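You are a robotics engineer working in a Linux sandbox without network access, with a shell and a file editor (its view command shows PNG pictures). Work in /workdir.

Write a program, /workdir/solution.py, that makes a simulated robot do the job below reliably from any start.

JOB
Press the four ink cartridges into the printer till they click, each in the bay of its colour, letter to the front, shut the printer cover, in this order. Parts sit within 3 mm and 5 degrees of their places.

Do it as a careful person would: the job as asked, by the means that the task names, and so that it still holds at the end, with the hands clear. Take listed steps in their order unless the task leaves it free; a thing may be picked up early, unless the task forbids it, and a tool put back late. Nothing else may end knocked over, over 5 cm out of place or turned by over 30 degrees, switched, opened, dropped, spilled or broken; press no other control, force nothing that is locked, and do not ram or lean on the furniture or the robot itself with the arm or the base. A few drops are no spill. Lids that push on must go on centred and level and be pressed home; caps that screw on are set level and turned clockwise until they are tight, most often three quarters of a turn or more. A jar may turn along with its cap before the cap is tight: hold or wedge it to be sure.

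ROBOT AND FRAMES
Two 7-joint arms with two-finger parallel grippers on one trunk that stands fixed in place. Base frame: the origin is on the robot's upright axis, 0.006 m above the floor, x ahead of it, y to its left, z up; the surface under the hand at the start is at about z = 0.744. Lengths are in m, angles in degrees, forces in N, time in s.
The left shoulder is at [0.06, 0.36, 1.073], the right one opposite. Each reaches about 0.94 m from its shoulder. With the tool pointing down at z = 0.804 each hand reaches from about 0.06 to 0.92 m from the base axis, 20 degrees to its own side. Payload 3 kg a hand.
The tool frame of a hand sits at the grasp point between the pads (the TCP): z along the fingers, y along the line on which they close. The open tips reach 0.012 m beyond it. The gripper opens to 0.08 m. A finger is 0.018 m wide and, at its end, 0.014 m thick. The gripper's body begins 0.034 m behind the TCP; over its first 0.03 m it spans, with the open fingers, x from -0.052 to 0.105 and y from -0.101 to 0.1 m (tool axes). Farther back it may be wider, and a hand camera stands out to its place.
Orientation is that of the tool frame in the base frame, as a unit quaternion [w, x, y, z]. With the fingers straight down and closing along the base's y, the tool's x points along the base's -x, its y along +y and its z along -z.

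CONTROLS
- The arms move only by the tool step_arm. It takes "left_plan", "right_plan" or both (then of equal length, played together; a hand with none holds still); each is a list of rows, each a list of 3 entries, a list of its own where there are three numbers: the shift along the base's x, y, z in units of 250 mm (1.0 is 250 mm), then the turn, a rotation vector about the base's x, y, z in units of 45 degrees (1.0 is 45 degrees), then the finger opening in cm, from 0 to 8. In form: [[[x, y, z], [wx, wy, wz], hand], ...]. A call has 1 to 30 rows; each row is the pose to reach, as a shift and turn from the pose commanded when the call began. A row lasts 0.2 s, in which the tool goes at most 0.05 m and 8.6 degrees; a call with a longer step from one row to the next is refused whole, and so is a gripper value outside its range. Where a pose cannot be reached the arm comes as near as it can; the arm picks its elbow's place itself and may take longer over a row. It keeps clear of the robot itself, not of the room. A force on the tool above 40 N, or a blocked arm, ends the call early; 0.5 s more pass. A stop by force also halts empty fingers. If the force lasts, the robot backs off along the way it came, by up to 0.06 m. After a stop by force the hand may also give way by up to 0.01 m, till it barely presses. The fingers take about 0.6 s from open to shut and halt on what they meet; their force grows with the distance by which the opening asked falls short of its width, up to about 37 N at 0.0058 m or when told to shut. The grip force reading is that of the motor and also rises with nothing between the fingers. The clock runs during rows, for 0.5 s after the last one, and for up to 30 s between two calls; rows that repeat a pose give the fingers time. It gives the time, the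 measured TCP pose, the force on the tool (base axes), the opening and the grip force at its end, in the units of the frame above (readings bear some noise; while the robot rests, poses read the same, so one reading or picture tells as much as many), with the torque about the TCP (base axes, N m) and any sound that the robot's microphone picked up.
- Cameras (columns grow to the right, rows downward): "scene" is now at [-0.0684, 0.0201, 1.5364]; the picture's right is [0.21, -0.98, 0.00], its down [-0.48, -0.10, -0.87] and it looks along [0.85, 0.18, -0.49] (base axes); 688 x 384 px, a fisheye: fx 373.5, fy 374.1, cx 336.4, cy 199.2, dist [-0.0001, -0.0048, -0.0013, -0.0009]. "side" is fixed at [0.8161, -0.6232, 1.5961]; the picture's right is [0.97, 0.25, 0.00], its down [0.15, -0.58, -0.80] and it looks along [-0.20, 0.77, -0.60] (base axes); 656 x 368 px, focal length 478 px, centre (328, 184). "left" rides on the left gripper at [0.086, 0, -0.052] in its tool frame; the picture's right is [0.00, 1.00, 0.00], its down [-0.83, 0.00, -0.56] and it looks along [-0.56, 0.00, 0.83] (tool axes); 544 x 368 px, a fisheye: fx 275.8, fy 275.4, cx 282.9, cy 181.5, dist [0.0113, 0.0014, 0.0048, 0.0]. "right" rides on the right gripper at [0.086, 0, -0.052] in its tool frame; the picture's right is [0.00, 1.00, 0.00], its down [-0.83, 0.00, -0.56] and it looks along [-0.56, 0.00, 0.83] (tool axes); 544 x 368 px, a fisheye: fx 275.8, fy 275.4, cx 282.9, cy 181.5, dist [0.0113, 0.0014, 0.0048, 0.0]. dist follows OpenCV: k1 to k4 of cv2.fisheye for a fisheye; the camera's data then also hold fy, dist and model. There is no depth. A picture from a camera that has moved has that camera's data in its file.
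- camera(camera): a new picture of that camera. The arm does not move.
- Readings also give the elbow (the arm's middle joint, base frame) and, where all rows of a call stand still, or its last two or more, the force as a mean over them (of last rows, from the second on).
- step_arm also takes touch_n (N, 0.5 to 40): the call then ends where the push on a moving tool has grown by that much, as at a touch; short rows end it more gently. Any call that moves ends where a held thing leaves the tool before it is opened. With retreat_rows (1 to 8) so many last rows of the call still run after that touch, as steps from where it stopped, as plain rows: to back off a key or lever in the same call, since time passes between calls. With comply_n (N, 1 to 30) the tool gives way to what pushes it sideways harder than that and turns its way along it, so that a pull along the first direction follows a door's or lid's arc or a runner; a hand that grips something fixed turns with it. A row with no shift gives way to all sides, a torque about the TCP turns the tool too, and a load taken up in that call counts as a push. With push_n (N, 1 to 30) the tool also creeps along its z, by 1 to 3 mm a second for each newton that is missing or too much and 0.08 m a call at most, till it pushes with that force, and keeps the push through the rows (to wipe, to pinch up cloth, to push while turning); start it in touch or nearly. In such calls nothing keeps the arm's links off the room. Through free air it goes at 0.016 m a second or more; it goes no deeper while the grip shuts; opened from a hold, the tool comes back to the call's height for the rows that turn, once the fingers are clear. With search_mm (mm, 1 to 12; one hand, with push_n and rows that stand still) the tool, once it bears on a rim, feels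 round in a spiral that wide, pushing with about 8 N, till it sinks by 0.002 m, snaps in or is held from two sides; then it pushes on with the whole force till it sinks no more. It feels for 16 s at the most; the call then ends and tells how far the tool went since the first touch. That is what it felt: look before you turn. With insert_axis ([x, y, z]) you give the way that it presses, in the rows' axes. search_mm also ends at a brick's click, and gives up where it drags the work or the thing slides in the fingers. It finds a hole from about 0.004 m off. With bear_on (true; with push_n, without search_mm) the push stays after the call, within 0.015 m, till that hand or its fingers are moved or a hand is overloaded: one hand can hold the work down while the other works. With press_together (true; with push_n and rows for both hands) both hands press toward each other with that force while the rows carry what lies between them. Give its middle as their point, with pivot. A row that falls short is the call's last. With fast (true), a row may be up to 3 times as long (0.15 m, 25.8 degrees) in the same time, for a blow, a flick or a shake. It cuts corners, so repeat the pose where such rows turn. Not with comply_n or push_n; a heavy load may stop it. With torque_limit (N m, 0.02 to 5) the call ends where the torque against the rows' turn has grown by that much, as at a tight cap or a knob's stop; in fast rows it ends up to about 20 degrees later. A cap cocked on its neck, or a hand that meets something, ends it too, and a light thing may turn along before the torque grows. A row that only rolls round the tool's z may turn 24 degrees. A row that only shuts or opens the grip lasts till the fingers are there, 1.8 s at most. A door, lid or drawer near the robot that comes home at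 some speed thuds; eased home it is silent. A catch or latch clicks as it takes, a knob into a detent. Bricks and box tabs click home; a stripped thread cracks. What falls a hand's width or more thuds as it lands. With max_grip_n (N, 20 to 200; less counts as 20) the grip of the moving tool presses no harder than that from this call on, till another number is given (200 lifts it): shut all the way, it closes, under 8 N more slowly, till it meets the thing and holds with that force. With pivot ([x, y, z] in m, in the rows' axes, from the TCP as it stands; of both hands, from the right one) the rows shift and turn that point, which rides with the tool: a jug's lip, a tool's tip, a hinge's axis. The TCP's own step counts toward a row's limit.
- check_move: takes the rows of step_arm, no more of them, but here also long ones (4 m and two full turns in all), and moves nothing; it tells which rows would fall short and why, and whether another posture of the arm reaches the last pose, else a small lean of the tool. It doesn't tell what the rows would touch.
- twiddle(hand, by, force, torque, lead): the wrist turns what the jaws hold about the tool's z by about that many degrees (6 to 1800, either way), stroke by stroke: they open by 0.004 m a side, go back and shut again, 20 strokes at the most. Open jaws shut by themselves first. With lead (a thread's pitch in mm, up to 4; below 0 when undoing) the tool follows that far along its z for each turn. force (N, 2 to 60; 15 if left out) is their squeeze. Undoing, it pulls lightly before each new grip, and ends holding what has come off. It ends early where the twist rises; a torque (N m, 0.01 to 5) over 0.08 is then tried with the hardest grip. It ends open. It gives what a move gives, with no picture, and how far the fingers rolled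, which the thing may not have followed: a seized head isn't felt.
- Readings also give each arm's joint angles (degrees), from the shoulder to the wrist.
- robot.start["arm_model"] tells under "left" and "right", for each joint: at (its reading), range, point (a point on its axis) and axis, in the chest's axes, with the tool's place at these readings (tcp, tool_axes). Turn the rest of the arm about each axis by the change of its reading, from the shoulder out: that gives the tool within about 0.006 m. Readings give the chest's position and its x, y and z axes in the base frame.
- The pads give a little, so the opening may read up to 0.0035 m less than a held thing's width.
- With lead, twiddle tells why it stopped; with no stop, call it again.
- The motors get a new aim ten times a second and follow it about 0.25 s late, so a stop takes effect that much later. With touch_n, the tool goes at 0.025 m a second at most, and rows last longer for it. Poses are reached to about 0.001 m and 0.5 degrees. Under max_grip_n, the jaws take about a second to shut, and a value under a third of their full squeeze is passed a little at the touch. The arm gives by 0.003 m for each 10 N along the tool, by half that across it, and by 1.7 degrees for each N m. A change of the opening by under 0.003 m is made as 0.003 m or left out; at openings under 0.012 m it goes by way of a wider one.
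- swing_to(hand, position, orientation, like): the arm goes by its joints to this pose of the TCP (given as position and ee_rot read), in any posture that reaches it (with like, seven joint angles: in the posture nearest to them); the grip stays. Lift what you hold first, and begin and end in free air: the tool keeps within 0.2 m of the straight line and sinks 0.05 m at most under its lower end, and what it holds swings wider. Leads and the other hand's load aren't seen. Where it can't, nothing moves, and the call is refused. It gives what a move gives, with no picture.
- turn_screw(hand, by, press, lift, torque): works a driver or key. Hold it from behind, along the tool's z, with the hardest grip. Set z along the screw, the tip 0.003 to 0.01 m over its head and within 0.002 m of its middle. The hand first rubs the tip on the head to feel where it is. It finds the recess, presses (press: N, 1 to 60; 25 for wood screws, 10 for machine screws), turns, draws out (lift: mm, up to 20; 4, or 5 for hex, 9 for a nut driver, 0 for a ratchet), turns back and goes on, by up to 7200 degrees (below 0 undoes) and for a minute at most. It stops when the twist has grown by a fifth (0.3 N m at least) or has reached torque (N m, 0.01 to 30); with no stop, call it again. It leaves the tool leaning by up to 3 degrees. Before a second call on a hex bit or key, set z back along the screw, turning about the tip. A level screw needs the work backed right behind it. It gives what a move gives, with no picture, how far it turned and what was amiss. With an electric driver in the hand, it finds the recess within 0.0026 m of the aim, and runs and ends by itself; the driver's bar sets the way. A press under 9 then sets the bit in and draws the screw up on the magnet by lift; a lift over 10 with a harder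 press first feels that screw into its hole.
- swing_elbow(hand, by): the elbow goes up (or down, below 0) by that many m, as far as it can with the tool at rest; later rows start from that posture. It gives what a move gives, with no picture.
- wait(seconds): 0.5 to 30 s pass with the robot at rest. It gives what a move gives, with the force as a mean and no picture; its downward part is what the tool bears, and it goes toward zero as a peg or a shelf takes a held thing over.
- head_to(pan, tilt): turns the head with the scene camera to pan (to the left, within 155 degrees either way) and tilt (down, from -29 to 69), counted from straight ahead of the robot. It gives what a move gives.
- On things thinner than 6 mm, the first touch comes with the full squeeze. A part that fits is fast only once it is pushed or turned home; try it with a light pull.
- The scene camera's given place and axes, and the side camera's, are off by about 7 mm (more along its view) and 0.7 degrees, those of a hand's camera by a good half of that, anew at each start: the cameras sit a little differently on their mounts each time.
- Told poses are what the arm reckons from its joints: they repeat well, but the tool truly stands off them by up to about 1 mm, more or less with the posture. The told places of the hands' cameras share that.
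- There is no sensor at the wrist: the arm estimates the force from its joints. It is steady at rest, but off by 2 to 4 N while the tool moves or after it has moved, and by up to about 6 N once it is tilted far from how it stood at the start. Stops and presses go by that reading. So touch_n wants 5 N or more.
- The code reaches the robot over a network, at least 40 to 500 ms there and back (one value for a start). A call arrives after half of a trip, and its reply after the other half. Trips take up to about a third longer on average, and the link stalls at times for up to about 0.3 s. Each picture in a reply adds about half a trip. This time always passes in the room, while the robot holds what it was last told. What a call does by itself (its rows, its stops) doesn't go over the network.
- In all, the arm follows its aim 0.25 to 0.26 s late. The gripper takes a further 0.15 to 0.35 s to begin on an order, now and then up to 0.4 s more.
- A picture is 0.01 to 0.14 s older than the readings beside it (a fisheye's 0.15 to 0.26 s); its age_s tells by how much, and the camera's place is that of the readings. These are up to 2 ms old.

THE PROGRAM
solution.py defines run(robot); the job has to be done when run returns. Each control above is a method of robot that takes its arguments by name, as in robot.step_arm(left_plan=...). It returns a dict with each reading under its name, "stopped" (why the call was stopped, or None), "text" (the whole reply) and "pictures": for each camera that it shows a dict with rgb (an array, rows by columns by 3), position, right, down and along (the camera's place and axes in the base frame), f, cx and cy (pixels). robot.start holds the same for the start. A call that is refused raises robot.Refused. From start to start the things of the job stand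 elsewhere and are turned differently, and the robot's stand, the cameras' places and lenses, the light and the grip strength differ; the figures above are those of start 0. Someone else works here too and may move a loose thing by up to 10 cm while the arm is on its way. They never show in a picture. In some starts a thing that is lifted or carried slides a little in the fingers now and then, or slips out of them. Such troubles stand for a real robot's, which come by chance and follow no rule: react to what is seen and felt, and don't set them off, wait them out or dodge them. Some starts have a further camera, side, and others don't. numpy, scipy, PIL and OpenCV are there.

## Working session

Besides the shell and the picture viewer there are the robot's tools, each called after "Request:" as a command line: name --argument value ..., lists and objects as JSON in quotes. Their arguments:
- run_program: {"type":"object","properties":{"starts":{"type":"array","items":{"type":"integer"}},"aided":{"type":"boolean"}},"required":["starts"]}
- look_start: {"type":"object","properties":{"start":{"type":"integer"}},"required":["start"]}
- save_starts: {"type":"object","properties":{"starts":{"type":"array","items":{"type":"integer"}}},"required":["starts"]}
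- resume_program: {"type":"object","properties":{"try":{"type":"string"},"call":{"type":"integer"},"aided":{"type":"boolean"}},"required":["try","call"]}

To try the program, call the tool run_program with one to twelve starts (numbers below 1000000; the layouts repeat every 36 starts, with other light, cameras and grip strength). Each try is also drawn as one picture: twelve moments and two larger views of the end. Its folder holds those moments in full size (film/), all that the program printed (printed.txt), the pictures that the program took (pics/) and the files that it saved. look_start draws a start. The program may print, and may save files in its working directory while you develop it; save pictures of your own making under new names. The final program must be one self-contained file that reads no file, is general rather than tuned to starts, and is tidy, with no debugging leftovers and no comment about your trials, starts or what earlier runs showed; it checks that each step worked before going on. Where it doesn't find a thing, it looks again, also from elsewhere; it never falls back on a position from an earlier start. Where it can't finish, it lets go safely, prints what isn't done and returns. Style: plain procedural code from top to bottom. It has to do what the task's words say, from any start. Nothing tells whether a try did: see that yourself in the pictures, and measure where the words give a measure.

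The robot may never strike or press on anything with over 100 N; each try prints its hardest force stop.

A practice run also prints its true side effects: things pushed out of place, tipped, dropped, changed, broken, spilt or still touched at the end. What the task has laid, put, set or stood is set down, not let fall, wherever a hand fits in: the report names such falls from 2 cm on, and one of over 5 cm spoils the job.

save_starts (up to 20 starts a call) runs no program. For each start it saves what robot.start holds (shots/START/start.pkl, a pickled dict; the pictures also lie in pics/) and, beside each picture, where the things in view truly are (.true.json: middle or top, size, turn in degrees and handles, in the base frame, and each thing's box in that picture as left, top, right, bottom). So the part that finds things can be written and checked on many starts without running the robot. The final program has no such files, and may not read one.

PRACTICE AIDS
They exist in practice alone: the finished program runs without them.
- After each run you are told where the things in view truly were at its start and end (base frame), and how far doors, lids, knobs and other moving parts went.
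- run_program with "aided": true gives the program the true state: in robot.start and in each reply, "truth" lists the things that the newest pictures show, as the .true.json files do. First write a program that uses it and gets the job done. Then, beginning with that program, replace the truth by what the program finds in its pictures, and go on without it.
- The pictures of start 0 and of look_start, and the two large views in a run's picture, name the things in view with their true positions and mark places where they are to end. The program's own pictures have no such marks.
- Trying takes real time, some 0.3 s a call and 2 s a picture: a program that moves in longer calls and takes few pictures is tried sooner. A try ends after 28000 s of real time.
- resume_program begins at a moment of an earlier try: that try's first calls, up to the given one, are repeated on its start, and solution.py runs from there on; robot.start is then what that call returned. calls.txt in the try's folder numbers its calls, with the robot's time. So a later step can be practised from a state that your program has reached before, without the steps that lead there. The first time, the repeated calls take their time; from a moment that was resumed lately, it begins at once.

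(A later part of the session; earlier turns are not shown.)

Request:
run_program --starts '[215761,439901,264596,144388,945221,337740,713409,305158,835134,316440,621472,162683]'

```text
start 215761: the program ran to its end; ended at 368 s after 201 calls; force stops 0; side effects: none; picture: runs/029_start215761/film.png
truly, at the start (base frame, m): ink cartridge middle [0.667, 0.196, 0.762], turned 15.0 degrees; ink cartridge middle [0.735, 0.004, 0.787], turned 89.0 degrees; ink cartridge middle [0.738, 0.04, 0.787], turned -91.0 degrees; ink cartridge middle [0.739, 0.112, 0.787], turned -91.0 degrees; printer cover middle [0.864, -0.22, 0.967], turned to 110.7 degrees (shut 0.0, open 125.0)
truly, at the end (base frame, m): ink cartridge middle [0.767, -0.228, 0.854], turned -93.0 degrees; ink cartridge middle [0.766, -0.254, 0.854], turned -92.0 degrees; ink cartridge middle [0.764, -0.28, 0.855], turned -92.0 degrees; ink cartridge middle [0.763, -0.306, 0.854], turned -93.0 degrees; printer cover middle [0.761, -0.216, 0.892], turned to -0.0 degrees (shut 0.0, open 125.0); yellow plug middle [0.674, 0.322, 0.76], turned 177.0 degrees
truly, parts that move: printer cover turns from 0 (shut) to 125 (open) degrees: 110.7 at the start, -0 to 111.1 on the way, -0 at the end; end desk cable flap turns from 0 (shut) to 95 (open) degrees: -0 at the start, -0 to -0 on the way, -0 at the end
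Done.

start 439901: the program ran to its end; ended at 524 s after 278 calls; force stops 0; side effects: none; picture: runs/029_start439901/film.png
truly, at the start (base frame, m): ink cartridge middle [0.698, 0.174, 0.778], turned 117.0 degrees; ink cartridge middle [0.731, 0.11, 0.778], turned 117.0 degrees; ink cartridge middle [0.717, 0.143, 0.778], turned -63.0 degrees; ink cartridge middle [0.684, 0.208, 0.778], turned -63.0 degrees; printer cover middle [0.81, -0.153, 0.958], turned to 109.5 degrees (shut 0.0, open 125.0)
truly, at the end (base frame, m): ink cartridge middle [0.715, -0.168, 0.845], turned -89.0 degrees; ink cartridge middle [0.715, -0.194, 0.845], turned -88.0 degrees; ink cartridge middle [0.716, -0.22, 0.845], turned -89.0 degrees; ink cartridge middle [0.717, -0.246, 0.845], turned -89.0 degrees; printer cover middle [0.708, -0.156, 0.882], turned to 0.0 degrees (shut 0.0, open 125.0); yellow plug middle [0.583, 0.374, 0.751], turned -179.0 degrees; blue plug middle [0.66, 0.361, 0.751], turned -179.0 degrees
truly, parts that move: printer cover turns from 0 (shut) to 125 (open) degrees: 109.5 at the start, 0 to 109.9 on the way, 0 at the end; end desk cable flap turns from 0 (shut) to 95 (open) degrees: 7.7 at the start, 7.7 to 7.7 on the way, 7.7 at the end
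Setback: the yellow cartridge slipped out of the fingers.
Setback: the black cartridge slipped out of the fingers.
Setback: the yellow cartridge slipped out of the fingers.
Setback: the yellow cartridge slipped out of the fingers.
Done.

start 264596: the program ran to its end; ended at 334 s after 166 calls; force stops 0; side effects: none; picture: runs/029_start264596/film.png
truly, at the start (base frame, m): ink cartridge middle [0.653, 0.111, 0.775], turned 119.0 degrees; ink cartridge middle [0.687, 0.048, 0.775], turned 119.0 degrees; ink cartridge middle [0.672, 0.081, 0.775], turned -61.0 degrees; ink cartridge middle [0.638, 0.144, 0.775], turned -61.0 degrees; printer cover middle [0.88, -0.201, 0.957], turned to 106.9 degrees (shut 0.0, open 125.0)
truly, at the end (base frame, m): ink cartridge middle [0.788, -0.218, 0.842], turned -86.0 degrees; ink cartridge middle [0.79, -0.244, 0.843], turned -87.0 degrees; ink cartridge middle [0.791, -0.27, 0.842], turned -87.0 degrees; ink cartridge middle [0.793, -0.296, 0.843], turned -87.0 degrees; printer cover middle [0.781, -0.206, 0.88], turned to -0.0 degrees (shut 0.0, open 125.0); yellow plug middle [0.638, 0.318, 0.748], turned -177.0 degrees
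truly, parts that move: printer cover turns from 0 (shut) to 125 (open) degrees: 106.9 at the start, 0 to 107.2 on the way, -0 at the end; end desk cable flap turns from 0 (shut) to 95 (open) degrees: 17.7 at the start, 17.7 to 17.7 on the way, 17.7 at the end
Done.

start 144388: the program ran to its end; ended at 411 s after 203 calls; force stops 0; side effects: none; picture: runs/029_start144388/film.png
truly, at the start (base frame, m): ink cartridge middle [0.614, 0.037, 0.787], turned 63.0 degrees; ink cartridge middle [0.581, -0.027, 0.787], turned 63.0 degrees; ink cartridge middle [0.6, 0.004, 0.787], turned -117.0 degrees; ink cartridge middle [0.633, 0.068, 0.787], turned -117.0 degrees; printer cover middle [0.789, -0.302, 0.965], turned to 114.6 degrees (shut 0.0, open 125.0)
truly, at the end (base frame, m): ink cartridge middle [0.687, -0.293, 0.855], turned -102.0 degrees; ink cartridge middle [0.682, -0.318, 0.855], turned -101.0 degrees; ink cartridge middle [0.676, -0.344, 0.854], turned -102.0 degrees; ink cartridge middle [0.671, -0.369, 0.855], turned -101.0 degrees; printer cover middle [0.683, -0.28, 0.892], turned to -0.0 degrees (shut 0.0, open 125.0); inkjet printer middle [0.73, -0.289, 0.822], turned -102.0 degrees
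truly, parts that move: printer cover turns from 0 (shut) to 125 (open) degrees: 114.6 at the start, -0 to 115.1 on the way, -0 at the end; end desk cable flap turns from 0 (shut) to 95 (open) degrees: 7.7 at the start, 7.7 to 7.7 on the way, 7.7 at the end
Setback: the yellow cartridge slipped out of the fingers.
Done.

start 945221: the program ran to its end; ended at 1718 s after 921 calls; force stops 1, the hardest at 40 N; side effects: none; picture: runs/029_start945221/film.png
truly, at the start (base frame, m): ink cartridge middle [0.589, -0.066, 0.791], turned 98.0 degrees; ink cartridge middle [0.599, -0.137, 0.791], turned 98.0 degrees; ink cartridge middle [0.597, -0.101, 0.791], turned -82.0 degrees; ink cartridge middle [0.575, 0.022, 0.766], turned 162.0 degrees; printer cover middle [0.775, -0.345, 0.973], turned to 106.1 degrees (shut 0.0, open 125.0)
truly, at the end (base frame, m): ink cartridge middle [0.685, -0.367, 0.858], turned -84.0 degrees; ink cartridge middle [0.688, -0.392, 0.858], turned -84.0 degrees; ink cartridge middle [0.691, -0.418, 0.858], turned -84.0 degrees; ink cartridge middle [0.694, -0.444, 0.859], turned -84.0 degrees; printer cover middle [0.678, -0.355, 0.896], turned to -0.0 degrees (shut 0.0, open 125.0); inkjet printer middle [0.725, -0.35, 0.826], turned -84.0 degrees
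truly, parts that move: printer cover turns from 0 (shut) to 125 (open) degrees: 106.1 at the start, -0 to 106.4 on the way, -0 at the end; end desk cable flap turns from 0 (shut) to 95 (open) degrees: 17.7 at the start, 17.7 to 17.7 on the way, 17.7 at the end
Setback: the black cartridge slipped out of the fingers.
Setback: the cyan cartridge slipped out of the fingers.
Setback: the yellow cartridge slipped out of the fingers.
Setback: the cyan cartridge could not be brought into a good grip.
Setback: the black cartridge slipped out of the fingers.
Setback: the black cartridge slipped out of the fingers.
Setback: the black cartridge slipped out of the fingers.
Setback: the black cartridge slipped out of the fingers.
Setback: the cyan cartridge slipped out of the fingers.
Setback: the cyan cartridge slipped out of the fingers.
Setback: the cyan cartridge slipped out of the fingers.
Setback: the cyan cartridge slipped out of the fingers.
Setback: the cyan cartridge slipped out of the fingers.
Setback: the cyan cartridge slipped out of the fingers.
Done.

start 337740: the program ran to its end; ended at 328 s after 160 calls; force stops 0; side effects: none; picture: runs/029_start337740/film.png
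truly, at the start (base frame, m): ink cartridge middle [0.625, 0.187, 0.78], turned 61.0 degrees; ink cartridge middle [0.591, 0.124, 0.78], turned 61.0 degrees; ink cartridge middle [0.611, 0.154, 0.78], turned -119.0 degrees; ink cartridge middle [0.645, 0.217, 0.78], turned -119.0 degrees; printer cover middle [0.792, -0.128, 0.959], turned to 112.9 degrees (shut 0.0, open 125.0)
truly, at the end (base frame, m): ink cartridge middle [0.693, -0.146, 0.848], turned -86.0 degrees; ink cartridge middle [0.695, -0.172, 0.847], turned -86.0 degrees; ink cartridge middle [0.696, -0.198, 0.847], turned -86.0 degrees; ink cartridge middle [0.698, -0.224, 0.847], turned -86.0 degrees; printer cover middle [0.686, -0.135, 0.884], turned to -0.0 degrees (shut 0.0, open 125.0); blue plug middle [0.616, 0.379, 0.753], turned -176.0 degrees; yellow plug middle [0.539, 0.389, 0.753], turned -176.0 degrees
truly, parts that move: printer cover turns from 0 (shut) to 125 (open) degrees: 112.9 at the start, -0 to 113.4 on the way, -0 at the end; end desk cable flap turns from 0 (shut) to 95 (open) degrees: -0 at the start, -0 to -0 on the way, -0 at the end
Done.

start 713409: the program ran to its end; ended at 359 s after 185 calls; force stops 0; side effects: none; picture: runs/029_start713409/film.png
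truly, at the start (base frame, m): ink cartridge middle [0.688, -0.034, 0.786], turned 67.0 degrees; ink cartridge middle [0.66, -0.1, 0.786], turned 67.0 degrees; ink cartridge middle [0.677, -0.069, 0.786], turned -113.0 degrees; ink cartridge middle [0.706, -0.002, 0.786], turned -113.0 degrees; printer cover middle [0.757, -0.349, 0.964], turned to 114.1 degrees (shut 0.0, open 125.0)
truly, at the end (base frame, m): ink cartridge middle [0.655, -0.343, 0.853], turned -100.0 degrees; ink cartridge middle [0.651, -0.369, 0.853], turned -100.0 degrees; ink cartridge middle [0.646, -0.395, 0.853], turned -100.0 degrees; ink cartridge middle [0.642, -0.42, 0.853], turned -100.0 degrees; printer cover middle [0.651, -0.331, 0.89], turned to -0.0 degrees (shut 0.0, open 125.0); inkjet printer middle [0.698, -0.339, 0.82], turned -100.0 degrees
truly, parts that move: printer cover turns from 0 (shut) to 125 (open) degrees: 114.1 at the start, -0 to 114.6 on the way, -0 at the end; end desk cable flap turns from 0 (shut) to 95 (open) degrees: -0 at the start, -0 to -0 on the way, -0 at the end
Done.

start 305158: the program ran to its end; ended at 620 s after 308 calls; force stops 0; side effects: none; picture: runs/029_start305158/film.png
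truly, at the start (base frame, m): ink cartridge middle [0.696, 0.176, 0.783], turned 77.0 degrees; ink cartridge middle [0.68, 0.106, 0.783], turned 77.0 degrees; ink cartridge middle [0.691, 0.141, 0.783], turned -103.0 degrees; ink cartridge middle [0.814, 0.243, 0.778], turned -104.0 degrees; printer cover middle [0.846, -0.163, 0.955], turned to 123.2 degrees (shut 0.0, open 125.0)
truly, at the end (base frame, m): ink cartridge middle [0.734, -0.148, 0.85], turned -104.0 degrees; ink cartridge middle [0.727, -0.173, 0.85], turned -104.0 degrees; ink cartridge middle [0.721, -0.198, 0.85], turned -104.0 degrees; ink cartridge middle [0.715, -0.224, 0.851], turned -104.0 degrees; printer cover middle [0.73, -0.135, 0.887], turned to -0.0 degrees (shut 0.0, open 125.0); yellow plug middle [0.75, 0.409, 0.756], turned 166.0 degrees
truly, parts that move: printer cover turns from 0 (shut) to 125 (open) degrees: 123.2 at the start, -0 to 123.9 on the way, -0 at the end; end desk cable flap turns from 0 (shut) to 95 (open) degrees: 7.7 at the start, 7.7 to 7.7 on the way, 7.7 at the end
Setback: the black cartridge slipped out of the fingers.
Setback: the black cartridge slipped out of the fingers.
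Setback: the black cartridge slipped out of the fingers.
Done.

start 835134: the program ran to its end; ended at 384 s after 189 calls; force stops 0; side effects: none; picture: runs/029_start835134/film.png
truly, at the start (base frame, m): ink cartridge middle [0.547, 0.121, 0.782], turned 61.0 degrees; ink cartridge middle [0.512, 0.059, 0.782], turned 61.0 degrees; ink cartridge middle [0.532, 0.089, 0.782], turned -119.0 degrees; ink cartridge middle [0.568, 0.151, 0.782], turned -119.0 degrees; printer cover middle [0.749, -0.189, 0.962], turned to 110.4 degrees (shut 0.0, open 125.0)
truly, at the end (base frame, m): ink cartridge middle [0.652, -0.183, 0.849], turned -101.0 degrees; ink cartridge middle [0.647, -0.208, 0.849], turned -101.0 degrees; ink cartridge middle [0.642, -0.234, 0.849], turned -101.0 degrees; ink cartridge middle [0.637, -0.259, 0.849], turned -101.0 degrees; printer cover middle [0.648, -0.17, 0.886], turned to -0.0 degrees (shut 0.0, open 125.0); yellow plug middle [0.64, 0.374, 0.755], turned 169.0 degrees; blue plug middle [0.712, 0.345, 0.755], turned 169.0 degrees
truly, parts that move: printer cover turns from 0 (shut) to 125 (open) degrees: 110.4 at the start, -0 to 110.8 on the way, -0 at the end; end desk cable flap turns from 0 (shut) to 95 (open) degrees: 13.5 at the start, 13.5 to 13.5 on the way, 13.5 at the end
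Done.

start 316440: the program ran to its end; ended at 353 s after 187 calls; force stops 0; side effects: none; picture: runs/029_start316440/film.png
truly, at the start (base frame, m): ink cartridge middle [0.61, 0.169, 0.777], turned 110.0 degrees; ink cartridge middle [0.635, 0.102, 0.777], turned 110.0 degrees; ink cartridge middle [0.625, 0.137, 0.777], turned -70.0 degrees; ink cartridge middle [0.6, 0.204, 0.777], turned -70.0 degrees; printer cover middle [0.853, -0.111, 0.956], turned to 112.1 degrees (shut 0.0, open 125.0)
truly, at the end (base frame, m): ink cartridge middle [0.755, -0.131, 0.844], turned -86.0 degrees; ink cartridge middle [0.757, -0.157, 0.844], turned -86.0 degrees; ink cartridge middle [0.759, -0.183, 0.844], turned -86.0 degrees; ink cartridge middle [0.761, -0.209, 0.844], turned -85.0 degrees; printer cover middle [0.748, -0.119, 0.881], turned to -0.0 degrees (shut 0.0, open 125.0); yellow plug middle [0.595, 0.403, 0.75], turned -176.0 degrees; blue plug middle [0.672, 0.394, 0.75], turned -176.0 degrees; green plug middle [0.638, 0.32, 0.749], turned -176.0 degrees
truly, parts that move: printer cover turns from 0 (shut) to 125 (open) degrees: 112.1 at the start, -0 to 112.5 on the way, -0 at the end; end desk cable flap turns from 0 (shut) to 95 (open) degrees: -0 at the start, -0 to -0 on the way, -0 at the end
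Done.

start 621472: the program ran to its end; ended at 1397 s after 585 calls; force stops 0; side effects: none; picture: runs/029_start621472/film.png
truly, at the start (base frame, m): ink cartridge middle [0.666, 0.109, 0.79], turned 85.0 degrees; ink cartridge middle [0.659, 0.037, 0.79], turned 85.0 degrees; ink cartridge middle [0.665, 0.073, 0.79], turned -95.0 degrees; ink cartridge middle [0.672, 0.144, 0.79], turned -95.0 degrees; printer cover middle [0.724, -0.235, 0.968], turned to 114.0 degrees (shut 0.0, open 125.0)
truly, at the end (base frame, m): ink cartridge middle [0.622, -0.234, 0.857], turned -97.0 degrees; ink cartridge middle [0.618, -0.26, 0.857], turned -97.0 degrees; ink cartridge middle [0.501, -0.241, 0.765], turned -104.0 degrees; ink cartridge middle [0.612, -0.312, 0.857], turned -97.0 degrees; printer cover middle [0.724, -0.235, 0.968], turned to 114.5 degrees (shut 0.0, open 125.0); inkjet printer middle [0.664, -0.227, 0.825], turned -97.0 degrees; yellow plug middle [0.571, 0.321, 0.763], turned 173.0 degrees; blue plug middle [0.645, 0.296, 0.763], turned 173.0 degrees
truly, parts that move: printer cover turns from 0 (shut) to 125 (open) degrees: 114 at the start, 114 to 114.5 on the way, 114.5 at the end; end desk cable flap turns from 0 (shut) to 95 (open) degrees: 8.7 at the start, 8.7 to 8.7 on the way, 8.7 at the end
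Setback: the yellow cartridge slipped out of the fingers.
Setback: the black cartridge slipped out of the fingers.
Setback: the magenta cartridge slipped out of the fingers.
Setback: the magenta cartridge slipped out of the fingers.
Setback: the magenta cartridge was not found.
Setback: the magenta cartridge was not found.
Setback: no hand can take the magenta cartridge where it is.
Setback: the magenta cartridge is no longer where it was seen.
Setback: the magenta cartridge is no longer where it was seen.
Setback: the magenta cartridge was not found.
Setback: the magenta cartridge was not found.
Not done: the magenta cartridge is not in its bay.
Not done: the cover is not shut, as the magenta cartridge was not found.

start 162683: the program ran to its end; ended at 391 s after 183 calls; force stops 0; side effects: none; picture: runs/029_start162683/film.png
truly, at the start (base frame, m): ink cartridge middle [0.689, 0.076, 0.79], turned 86.0 degrees; ink cartridge middle [0.684, 0.004, 0.79], turned 86.0 degrees; ink cartridge middle [0.689, 0.039, 0.79], turned -94.0 degrees; ink cartridge middle [0.695, 0.111, 0.79], turned -94.0 degrees; printer cover middle [0.863, -0.249, 0.967], turned to 117.2 degrees (shut 0.0, open 125.0)
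truly, at the end (base frame, m): ink cartridge middle [0.757, -0.252, 0.858], turned -95.0 degrees; ink cartridge middle [0.754, -0.277, 0.857], turned -95.0 degrees; ink cartridge middle [0.752, -0.304, 0.858], turned -95.0 degrees; ink cartridge middle [0.75, -0.329, 0.858], turned -95.0 degrees; printer cover middle [0.751, -0.239, 0.895], turned to -0.0 degrees (shut 0.0, open 125.0); yellow plug middle [0.688, 0.301, 0.764], turned 175.0 degrees
truly, parts that move: printer cover turns from 0 (shut) to 125 (open) degrees: 117.2 at the start, -0 to 117.8 on the way, -0 at the end; end desk cable flap turns from 0 (shut) to 95 (open) degrees: 6.7 at the start, 6.7 to 6.7 on the way, 6.7 at the end
Done.
```

View /workdir/runs/029_start621472/film.png

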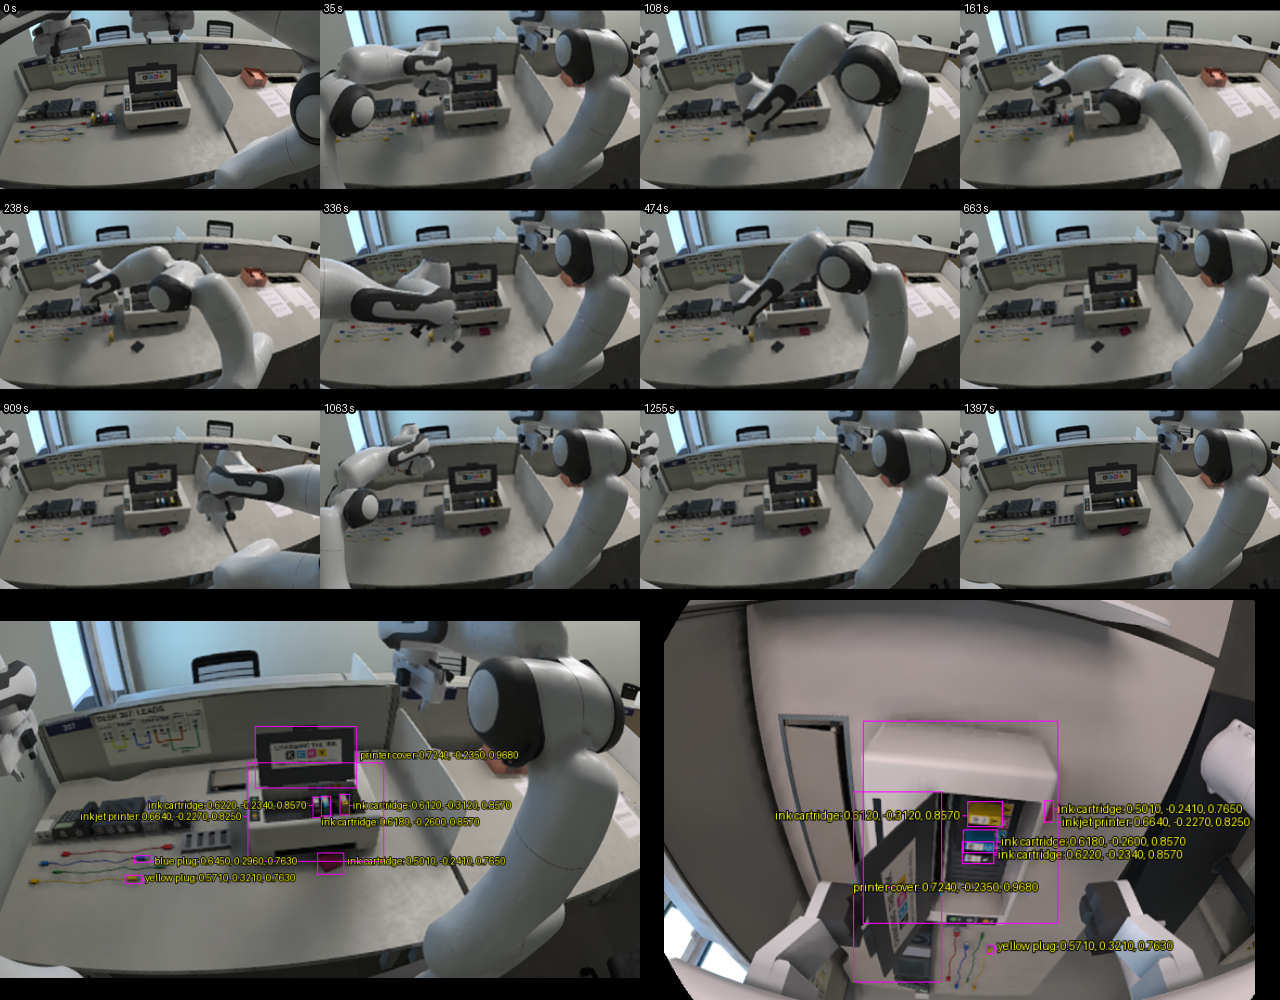

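```bash
cd /workdir; ls runs/029_start621472 runs/029_start621472/pics | head -30; ls runs/029_start621472/pics | wc -l; cat dev.py; cat t54.py; cat src/y_debug.py; cat src/z_resume.py
```

```text
runs/029_start621472:
calls.txt
film
film.png
pics
printed.txt
solution.py

runs/029_start621472/pics:
000_left.json
000_left.png
000_right.json
000_right.png
000_scene.json
000_scene.png
000_side.json
000_side.png
005_right.json
005_right.png
009_right.json
009_right.png
013_right.json
013_right.png
019_left.json
019_left.png
023_left.json
023_left.png
026_left.json
026_left.png
030_left.json
294
import pickle,glob,os,sys,time,json,re
for _f in sorted(glob.glob('/workdir/src/[a-w]_*.py')): exec(compile(open(_f).read(),_f,'exec'))
np.set_printoptions(precision=2,suppress=True,linewidth=200)
def truth(s):
    T={}
    for f in glob.glob(f'/workdir/shots/{s}/pics/*.true.json'):
        for t in json.load(open(f))['things']: T[(t['name'],tuple(t['centre']))]=t
    T=list(T.values()); cov=[t for t in T if t['name']=='printer cover'][0]
    piv=np.array(cov['pivot']); ax=cov['axis']; yaw=np.degrees(np.arctan2(-ax[0],ax[1]))
    return dict(P=(piv,turn(Z,yaw)),piv=piv,yaw=yaw,desk=piv[2]-0.139,open=cov['now'],carts=[t for t in T if t['name']=='ink cartridge'])
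def load(job,f):
    r=pickle.load(open(f,'rb')); s=develop(job,r['hand'],r['pic'],r['pose'],r['w']); s['hand']=r['hand']; return s
def u8(rgb,g=0.7,k=200): return np.clip(k*np.clip(rgb,0,9)**g,0,255).astype(np.uint8).copy()
def ortho(shot,pose,ur,vr,res,u=X,v=Y):
    a=np.arange(ur[0],ur[1]+1e-9,res); b=np.arange(vr[0],vr[1]+1e-9,res)
    return sample(shot['rgb'],project(shot,place(pose,a[None,:,None]*u+b[:,None,None]*v)))
def ticks(img,ur,vr,res,step=10,col=(255,255,0)):
    for a in range(int(np.ceil(ur[0]*1000/step))*step,int(ur[1]*1000)+1,step):
        x=int(round((a/1000-ur[0])/res)); cv2.line(img,(x,0),(x,8),col,1); cv2.putText(img,str(a),(x+2,20),0,0.4,col,1)
    for b in range(int(np.ceil(vr[0]*1000/step))*step,int(vr[1]*1000)+1,step):
        y=int(round((b/1000-vr[0])/res)); cv2.line(img,(0,y),(8,y),col,1); cv2.putText(img,str(b),(10,y+4),0,0.4,col,1)
    return img
def overlay(shot,items,zoom=3,size=None,label=''):
    im=cv2.resize(u8(shot['rgb']),None,fx=zoom,fy=zoom,interpolation=cv2.INTER_CUBIC); allp=[]
    for pose,edges in items:
        px=(project(shot,place(pose,visible(shot,pose,edges)[:,:3]))+0.5)*zoom-0.5; allp.append(px)
        for p in px: cv2.circle(im,(int(p[0]*16),int(p[1]*16)),16,(255,0,0),-1,cv2.LINE_AA,4)
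    if size:
        allp=np.vstack(allp); c=(allp.min(0)+allp.max(0))/2 if len(allp) else np.array([272,184])*zoom
        im=cv2.getRectSubPix(im,size,(float(round(c[0])),float(round(c[1]))))
    cv2.putText(im,label,(3,16),0,0.5,(0,255,0),1); return im
def tile(ims,cols,out='/workdir/v/a.png'):
    ims=list(ims)
    while len(ims)%cols: ims.append(np.zeros_like(ims[0]))
    cv2.imwrite(out,np.vstack([np.hstack(ims[k:k+cols]) for k in range(0,len(ims),cols)])[:,:,::-1])

def fake(s=None):
    job={'mount':{h:(LENS,LENS_AXES) for h in SIDE}}
    if s is not None:
        st=pickle.load(open(f'/workdir/shots/{s}/start.pkl','rb'))
        class R: start=st
        job=new_job(R); t=truth(s); job['printer']=t['P']; job['desk']=t['desk']
    return job
def loadrun(d,pat):
    out=[]
    for f in sorted(glob.glob(f'{d}/{pat}.pkl')):
        r=pickle.load(open(f,'rb')); job=dict(r['job']); out.append(load(job,f)); out[-1]['job']=job; out[-1]['file']=f
    return out
def surveyshots(d,n=9):
    L=loadrun(d,'*_survey')[:n]; job=L[-1]['job']; job['mount']=dict(job['mount']); calibrate(job,'left',[s for s in L if s['hand']=='left'])
    return job,[desk_view(s) for s in L]

def LOG(*a): pass
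def why_route(job,hand,start,goal,points,boxes):
    for height in job["printer"][0][2] + np.array([0.0, 0.04, 0.08, 0.14, 0.22]):
        ends = [shifted(pose, max(0, height - place(pose, points)[:, 2].min()) * Z) for pose in (start, goal)]
        rows=[start]
        for pose in [ends[0], *swinging(job, hand, *ends), goal]: rows += straight(rows[-1], pose, 0.18)
        ang,j,reach=arm_postures(job,hand,rows[1:]); good,_=can_take(job,hand,rows[1:],points,boxes)
        print('   ',''.join('.' if g else ('c' if r else 'r') for g,r in zip(good,reach)), np.abs(np.diff(ang,axis=0)).max(0).round(), ang[np.argmin(good[3:])+3].round())
# replay the planner on the first surveys of real runs
from dev import *
import dev
real=cluttered
for d in sorted(x for r in sys.argv[2:] for x in glob.glob(f'runs/{r}*'))[int(sys.argv[1])::2]:
    t0=time.time(); job=loadrun(d,'07_*')[0]['job']; job['failed grips']={k:[] for k in INK}
    job['shots']=[desk_view(load(job,f)) for f in sorted(glob.glob(d+'/0[3-6]_survey.pkl'))]; line=[]
    def follow(job,hand,rows,**o): job['aim'][hand]=rows[-1]; job['top']=max(r[0][2] for r in rows); job['q']=arm_postures(job,hand,rows)[0]
    dev.follow=follow; dev.joint_angles=lambda j,h:arm_postures(j,h,[j["aim"][h]])[0][0]*[1,1,0,1,1,1,1]; dev.grip_width=lambda j,h:0
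    for h in SIDE: job['aim'][h]=parking_pose(job,h)
    job['out']=None
    order=sorted(job['cartridges'],key=lambda c:(moves_left(job['cartridges'][c][1]),-local(job['printer'],job['cartridges'][c][0])[1]))
    for c in order:
        line.append('| '+c[0])
        try:
          for k in range(5):
            hand,tool,roll=choose_grip(job,c); pose=job['cartridges'][c]; held=compose(invert(tool),pose)
            lean=np.degrees(np.arccos(np.clip(-tool[1][2,2],-1,1)))*np.sign(tool[1][2,0]); cl=clutter_cost(job,tool,opening_for(held))
            line.append(f"{hand[0].upper()}{'xyz'[np.abs(held[1][1]).argmax()]}{lean:+.0f}"+('r' if roll else '')+(f'({cl:.1f})' if cl>.05 else ''))
            job['opening'][hand]=0.08; travel(job,hand,hovering(tool,pose))
            job['held']=held; del job['cartridges'][c]; job['opening'][hand]=opening_for(held)
            if fits_bay(hand,held):
                travel(job,hand,compose(bay_pose(job,c,-0.05),invert(held))); job['held']=None; line.append(f"^{100*(job['top']-desk_height(job)):.0f}"); break
            new=resting_place(job,hand,c,job['aim'][hand],held,roll); T=compose(new,invert(held))
            travel(job,hand,shifted(T,0.02*Z)); job['held']=None; job['cartridges'][c]=new; job['aim'][hand]=shifted(job['aim'][hand],0.035*Z)
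            p=local(job['printer'],new[0])*100; A=job['printer'][1].T@new[1]; cl=clutter_cost(job,T,opening_for(held)); aw=max(map(awkwardness,job['q']))
            line.append(f"^{100*(job['top']-desk_height(job)):.0f}@{p[0]:.0f},{p[1]:.0f},{heading(A[:,0] if A[2,2]>.9 else A[:,2]):.0f}"+(f'({cl:.1f})' if cl>.05 else '')+(f'[{aw:.1f}]' if aw>.5 else ''))
        except Trouble as e: line.append(f'!!{e}'); job['held']=None; job['cartridges'].pop(c,None)
    print(int(d.split('start')[1])%36,*line,flush=True)


# ---------------------------------------------------------------- development only
import re, pickle, inspect, time
np.set_printoptions(precision=1, suppress=True, linewidth=200)
_count = [0]
_last = {}
_photograph, _note = photograph, note
def LOG(*a):
    with open('log.txt', 'a') as f: print(round(_last.get('clock', 0)), f'#{_count[0] - 1}', *a, file=f)
def note(job, reply):
    _last['clock'] = reply['clock']
    if reply['stopped'] or reply.get('heard'): LOG('  !', reply['stopped'], reply.get('heard'))
    if 'short' in reply['text'] or 'reach' in reply['text']: LOG('  TEXT', re.findall('[^\\n]*(?:short|reach)[^\\n]*', reply['text'])[0].replace('\n', ' '))
    for h in SIDE:
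        q = np.array(reply[h + '_joint angles'])
        if (abs(q[2]) > 55 or abs(q[4]) > 75) and np.abs(q - _last.get(h, 0)).max() > 15: LOG('  POSTURE', h, q.round()); _last[h] = q
    _note(job, reply)
def photograph(job, hand):
    shot = _photograph(job, hand)
    who = inspect.stack()[1].function
    pickle.dump({'pic': shot['lens'], 'pose': shot['tool'], 'w': shot['width'], 'hand': hand,
                 'job': {k: v for k, v in job.items() if k not in ('robot', 'shots', 'reading')}},
                open(f'{_count[0]:02d}_{who}.pkl', 'wb'))
    _count[0] += 1
    return shot


_new_job = new_job
def new_job(robot):
    robot.start.setdefault("arm_model", {'left': {'at': [29.8, 6.63, 2.36, 80.96, -0.29, 92.41, 32.15], 'range': [[-164.0, 164.0], [-99.0, 99.0], [-164.0, 164.0], [6.0, 174.0], [-164.0, 164.0], [-33.0, 179.0], [-209.0, 119.0]], 'point': [[0.06, 0.36, 0.0], [0.06, 0.36, 0.0], [0.0917, 0.3419, 0.3139], [0.161, 0.2982, 0.3044], [0.4832, 0.0963, 0.403], [0.4832, 0.0963, 0.403], [0.5577, 0.0496, 0.296]], 'axis': [[0.0, 0.0, -1.0], [0.497, 0.8678, 0.0], [-0.1002, 0.0574, -0.9933], [0.532, 0.8467, -0.0048], [-0.8461, 0.5314, -0.0421], [0.5319, 0.8468, 0.0002], [-0.0002, -0.0002, 1.0]], 'slides': [False, False, False, False, False, False, False], 'tcp': [0.5578, 0.0496, 0.196], 'tool_axes': [[-1.0, -0.0002, -0.0002], [-0.0002, 1.0, 0.0002], [0.0002, 0.0002, -1.0]]}, 'right': {'at': [2.88, -28.13, -6.36, 110.43, -3.02, 97.55, -3.14], 'range': [[-164.0, 164.0], [-99.0, 99.0], [-164.0, 164.0], [6.0, 174.0], [-164.0, 164.0], [-33.0, 179.0], [-209.0, 119.0]], 'point': [[0.06, -0.36, 0.0], [0.06, -0.36, 0.0], [-0.0888, -0.3675, 0.2787], [-0.0161, -0.373, 0.3173], [0.353, -0.3975, 0.4494], [0.353, -0.3975, 0.4494], [0.4408, -0.4023, 0.3424]], 'axis': [[0.0, 0.0, 1.0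], [-0.0502, 0.9987, 0.0], [-0.4709, -0.0237, 0.8819], [0.0477, 0.9975, 0.0522], [0.9899, -0.0542, 0.1312], [0.0547, 0.9985, 0.0], [-0.0002, 0.0, -1.0]], 'slides': [False, False, False, False, False, False, False], 'tcp': [0.4408, -0.4023, 0.2424], 'tool_axes': [[-1.0, 0.0, 0.0002], [0.0, 1.0, 0.0], [-0.0002, 0.0, -1.0]]}})
    job = _new_job(robot)
    job["seated"] = ["black", "magenta", "yellow"]
    return job
```

```bash
cd /workdir && grep -n camera runs/029_start621472/calls.txt | sed -n 60,143p | cut -c1-70 | awk '{printf "%s | ", $0} END {print ""}'; cat runs/029_start621472/pics/009_right.json; sed -n 1,5p runs/029_start621472/calls.txt | cut -c1-300
```

```text
287:287 730.2 s camera | 291:291 737.2 s camera | 300:300 754.2 s camera | 314:314 785.0 s camera | 317:317 790.0 s camera | 320:320 794.9 s camera | 323:323 799.7 s camera | 327:327 815.1 s camera | 330:330 821.0 s camera | 333:333 826.3 s camera | 337:337 838.2 s camera | 340:340 843.6 s camera | 343:343 848.8 s camera | 346:346 854.5 s camera | 349:349 860.0 s camera | 352:352 865.2 s camera | 356:356 875.8 s camera | 359:359 880.9 s camera | 362:362 885.6 s camera | 365:365 890.5 s camera | 369:369 905.1 s camera | 372:372 911.1 s camera | 375:375 916.5 s camera | 381:381 932.0 s camera | 384:384 937.5 s camera | 387:387 942.6 s camera | 390:390 948.3 s camera | 393:393 953.8 s camera | 396:396 959.0 s camera | 399:399 972.4 s camera | 403:403 986.1 s camera | 406:406 991.1 s camera | 409:409 996.0 s camera | 412:412 1000.8 s camera | 416:416 1015.4 s camera | 419:419 1021.5 s camera | 422:422 1027.0 s camera | 426:426 1038.5 s camera | 429:429 1043.8 s camera | 432:432 1049.0 s camera | 435:435 1054.6 s camera | 438:438 1060.2 s camera | 441:441 1065.7 s camera | 445:445 1081.4 s camera | 450:450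 1096.6 s camera | 453:453 1101.7 s camera | 456:456 1106.5 s camera | 459:459 1111.3 s camera | 463:463 1126.0 s camera | 466:466 1132.0 s camera | 469:469 1137.4 s camera | 475:475 1152.9 s camera | 478:478 1158.4 s camera | 481:481 1163.6 s camera | 484:484 1169.5 s camera | 487:487 1174.8 s camera | 490:490 1179.9 s camera | 494:494 1195.6 s camera | 499:499 1209.8 s camera | 502:502 1214.8 s camera | 505:505 1219.6 s camera | 508:508 1224.4 s camera | 512:512 1238.9 s camera | 515:515 1244.9 s camera | 518:518 1250.2 s camera | 524:524 1265.6 s camera | 527:527 1270.9 s camera | 530:530 1276.4 s camera | 533:533 1282.1 s camera | 536:536 1287.5 s camera | 539:539 1292.8 s camera | 543:543 1303.3 s camera | 546:546 1308.5 s camera | 549:549 1313.2 s camera | 552:552 1318.0 s camera | 556:556 1332.7 s camera | 559:559 1338.8 s camera | 562:562 1344.1 s camera | 568:568 1359.4 s camera | 571:571 1364.7 s camera | 574:574 1369.9 s camera | 577:577 1375.5 s camera | 580:580 1380.9 s camera | 583:583 1386.3 s camera | 
{"position": [0.5173, -0.261, 1.0491], "right": [0.119, 0.9929, -0.0006], "down": [0.82, -0.098, 0.5639], "along": [0.5599, -0.0676, -0.8258], "f": 275.8, "cx": 282.9, "cy": 181.5, "fy": 275.4, "dist": [0.0113, 0.0014, 0.0048, 0.0], "model": "fisheye", "age_s": 0.168}1 3.6 s step_arm
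2 6.5 s step_arm
3 8.1 s wait
4 8.7 s camera
5 12.2 s step_arm
```

```bash
cd /workdir && python - <<'E'
import cv2,numpy as np,glob
d='runs/029_start621472/pics/'
fs=[glob.glob(d+f'{n:03d}_*.png')[0] for n in (328,331,334,338,400,446)]
ims=[cv2.imread(f) for f in fs]
for f,i in zip(fs,ims): cv2.putText(i,f[-14:],(5,20),0,0.6,(0,255,0),1)
cv2.imwrite('v/a.png',np.vstack([np.hstack(ims[:3]),np.hstack(ims[3:])]))
E
```

```text
Traceback (most recent call last):
  File "<stdin>", line 3, in <module>
IndexError: list index out of range
```

View /workdir/v/a.png

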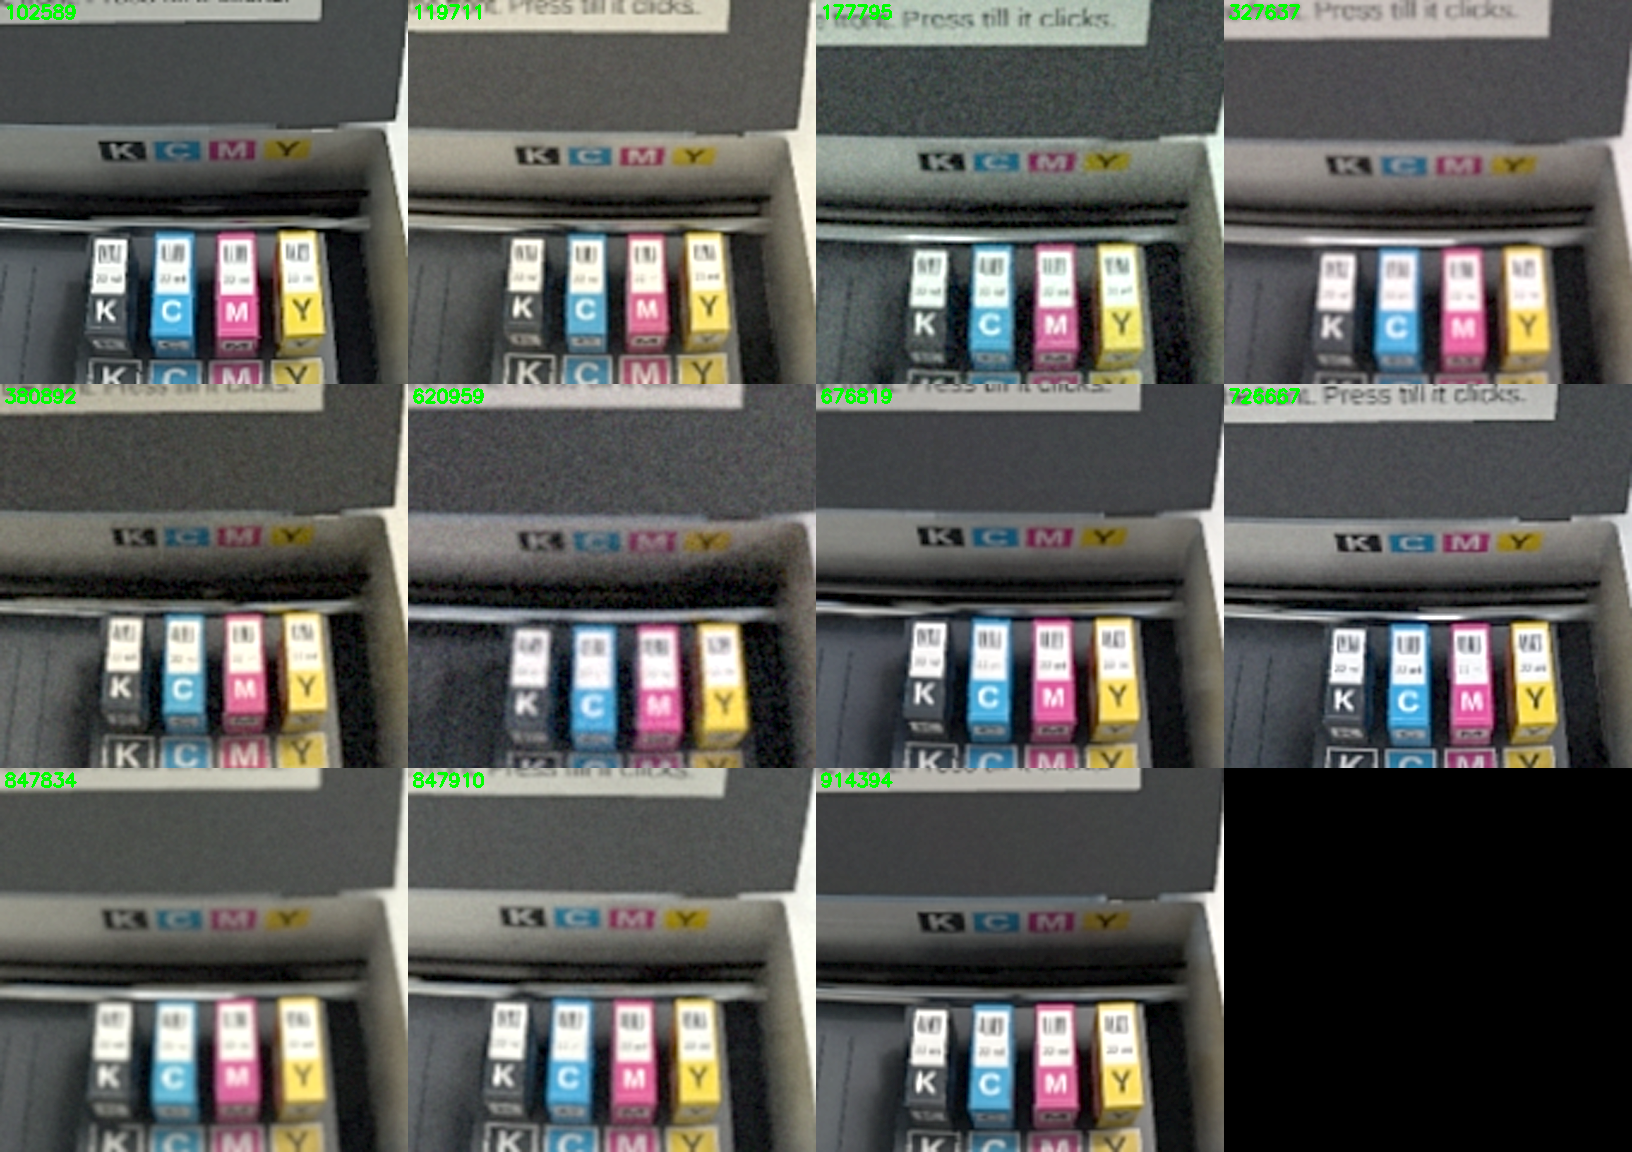

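```bash
cd /workdir && ls runs/029_start621472/pics/*.png | xargs -n1 basename | sed 's/.png//; s/_left/L/; s/_right/R/' | tr '\n' ' '; echo; grep -c camera runs/029_start621472/calls.txt; grep camera runs/029_start621472/calls.txt | head -60 | awk '{printf "%s:%s ", $1,$2}'
```

```text
000L 000R 000_scene 000_side 005R 009R 013R 019L 023L 026L 030L 038R 054L 058L 062L 065L 072R 089L 092L 096L 099L 107R 121L 124L 127L 131L 136R 139R 143R 150L 153L 156L 159L 163L 166L 170L 179L 189R 197R 202R 206R 217R 225R 230R 234R 246L 249L 260L 263L 266L 269L 274R 277R 280R 284L 288L 291L 294L 297L 300L 305R 315R 322R 330R 335R 344R 359L 362L 365L 368L 372R 376R 379R 383L 386L 389L 392L 395L 399L 403L 406L 409L 412L 416R 420R 423R 429L 432L 435L 438L 441L 445L 448L 452L 455L 458L 461L 466R 469R 472R 476L 479L 482L 485L 488L 492L 496R 501L 504L 507L 510L 515R 518R 521R 527L 530L 533L 536L 539L 542L 547R 552L 555L 558L 561L 565R 568R 571R 578L 581L 584L 587L 590L 593L 597L 600L 603L 606L 611R 614R 617R 623L 626L 629L 632L 635L 638L 
143
4:8.7 7:14.5 10:18.9 14:30.7 17:35.8 20:40.6 23:45.5 29:92.3 41:122.0 44:127.1 47:131.9 50:136.9 54:161.3 68:195.8 71:200.9 74:205.6 77:210.3 83:238.9 95:269.6 98:274.8 101:279.5 104:284.2 108:310.1 111:316.1 114:321.6 120:337.2 123:342.5 126:347.6 129:353.4 132:358.8 135:364.0 138:376.4 146:397.0 155:423.7 163:441.5 167:448.4 171:454.7 181:476.1 189:495.4 193:502.4 197:508.5 208:536.8 211:545.3 221:566.8 224:571.8 227:576.6 230:581.3 234:603.6 237:609.5 240:614.9 244:626.6 247:632.0 250:637.2 253:642.9 256:648.2 259:653.6 263:670.5 273:695.3 279:710.5 287:730.2 
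```

```bash
cd /workdir && python - <<'E'
import cv2,numpy as np,glob
d='runs/029_start621472/pics/'
fs=[glob.glob(d+f'{n:03d}_*.png')[0] for n in (376,379,383,448,496,547)]
ims=[cv2.imread(f) for f in fs]
for f,i in zip(fs,ims): cv2.putText(i,f[-14:],(5,20),0,0.6,(0,255,0),1)
cv2.imwrite('v/a.png',np.vstack([np.hstack(ims[:3]),np.hstack(ims[3:])]))
E
```

```text
(no output)
```

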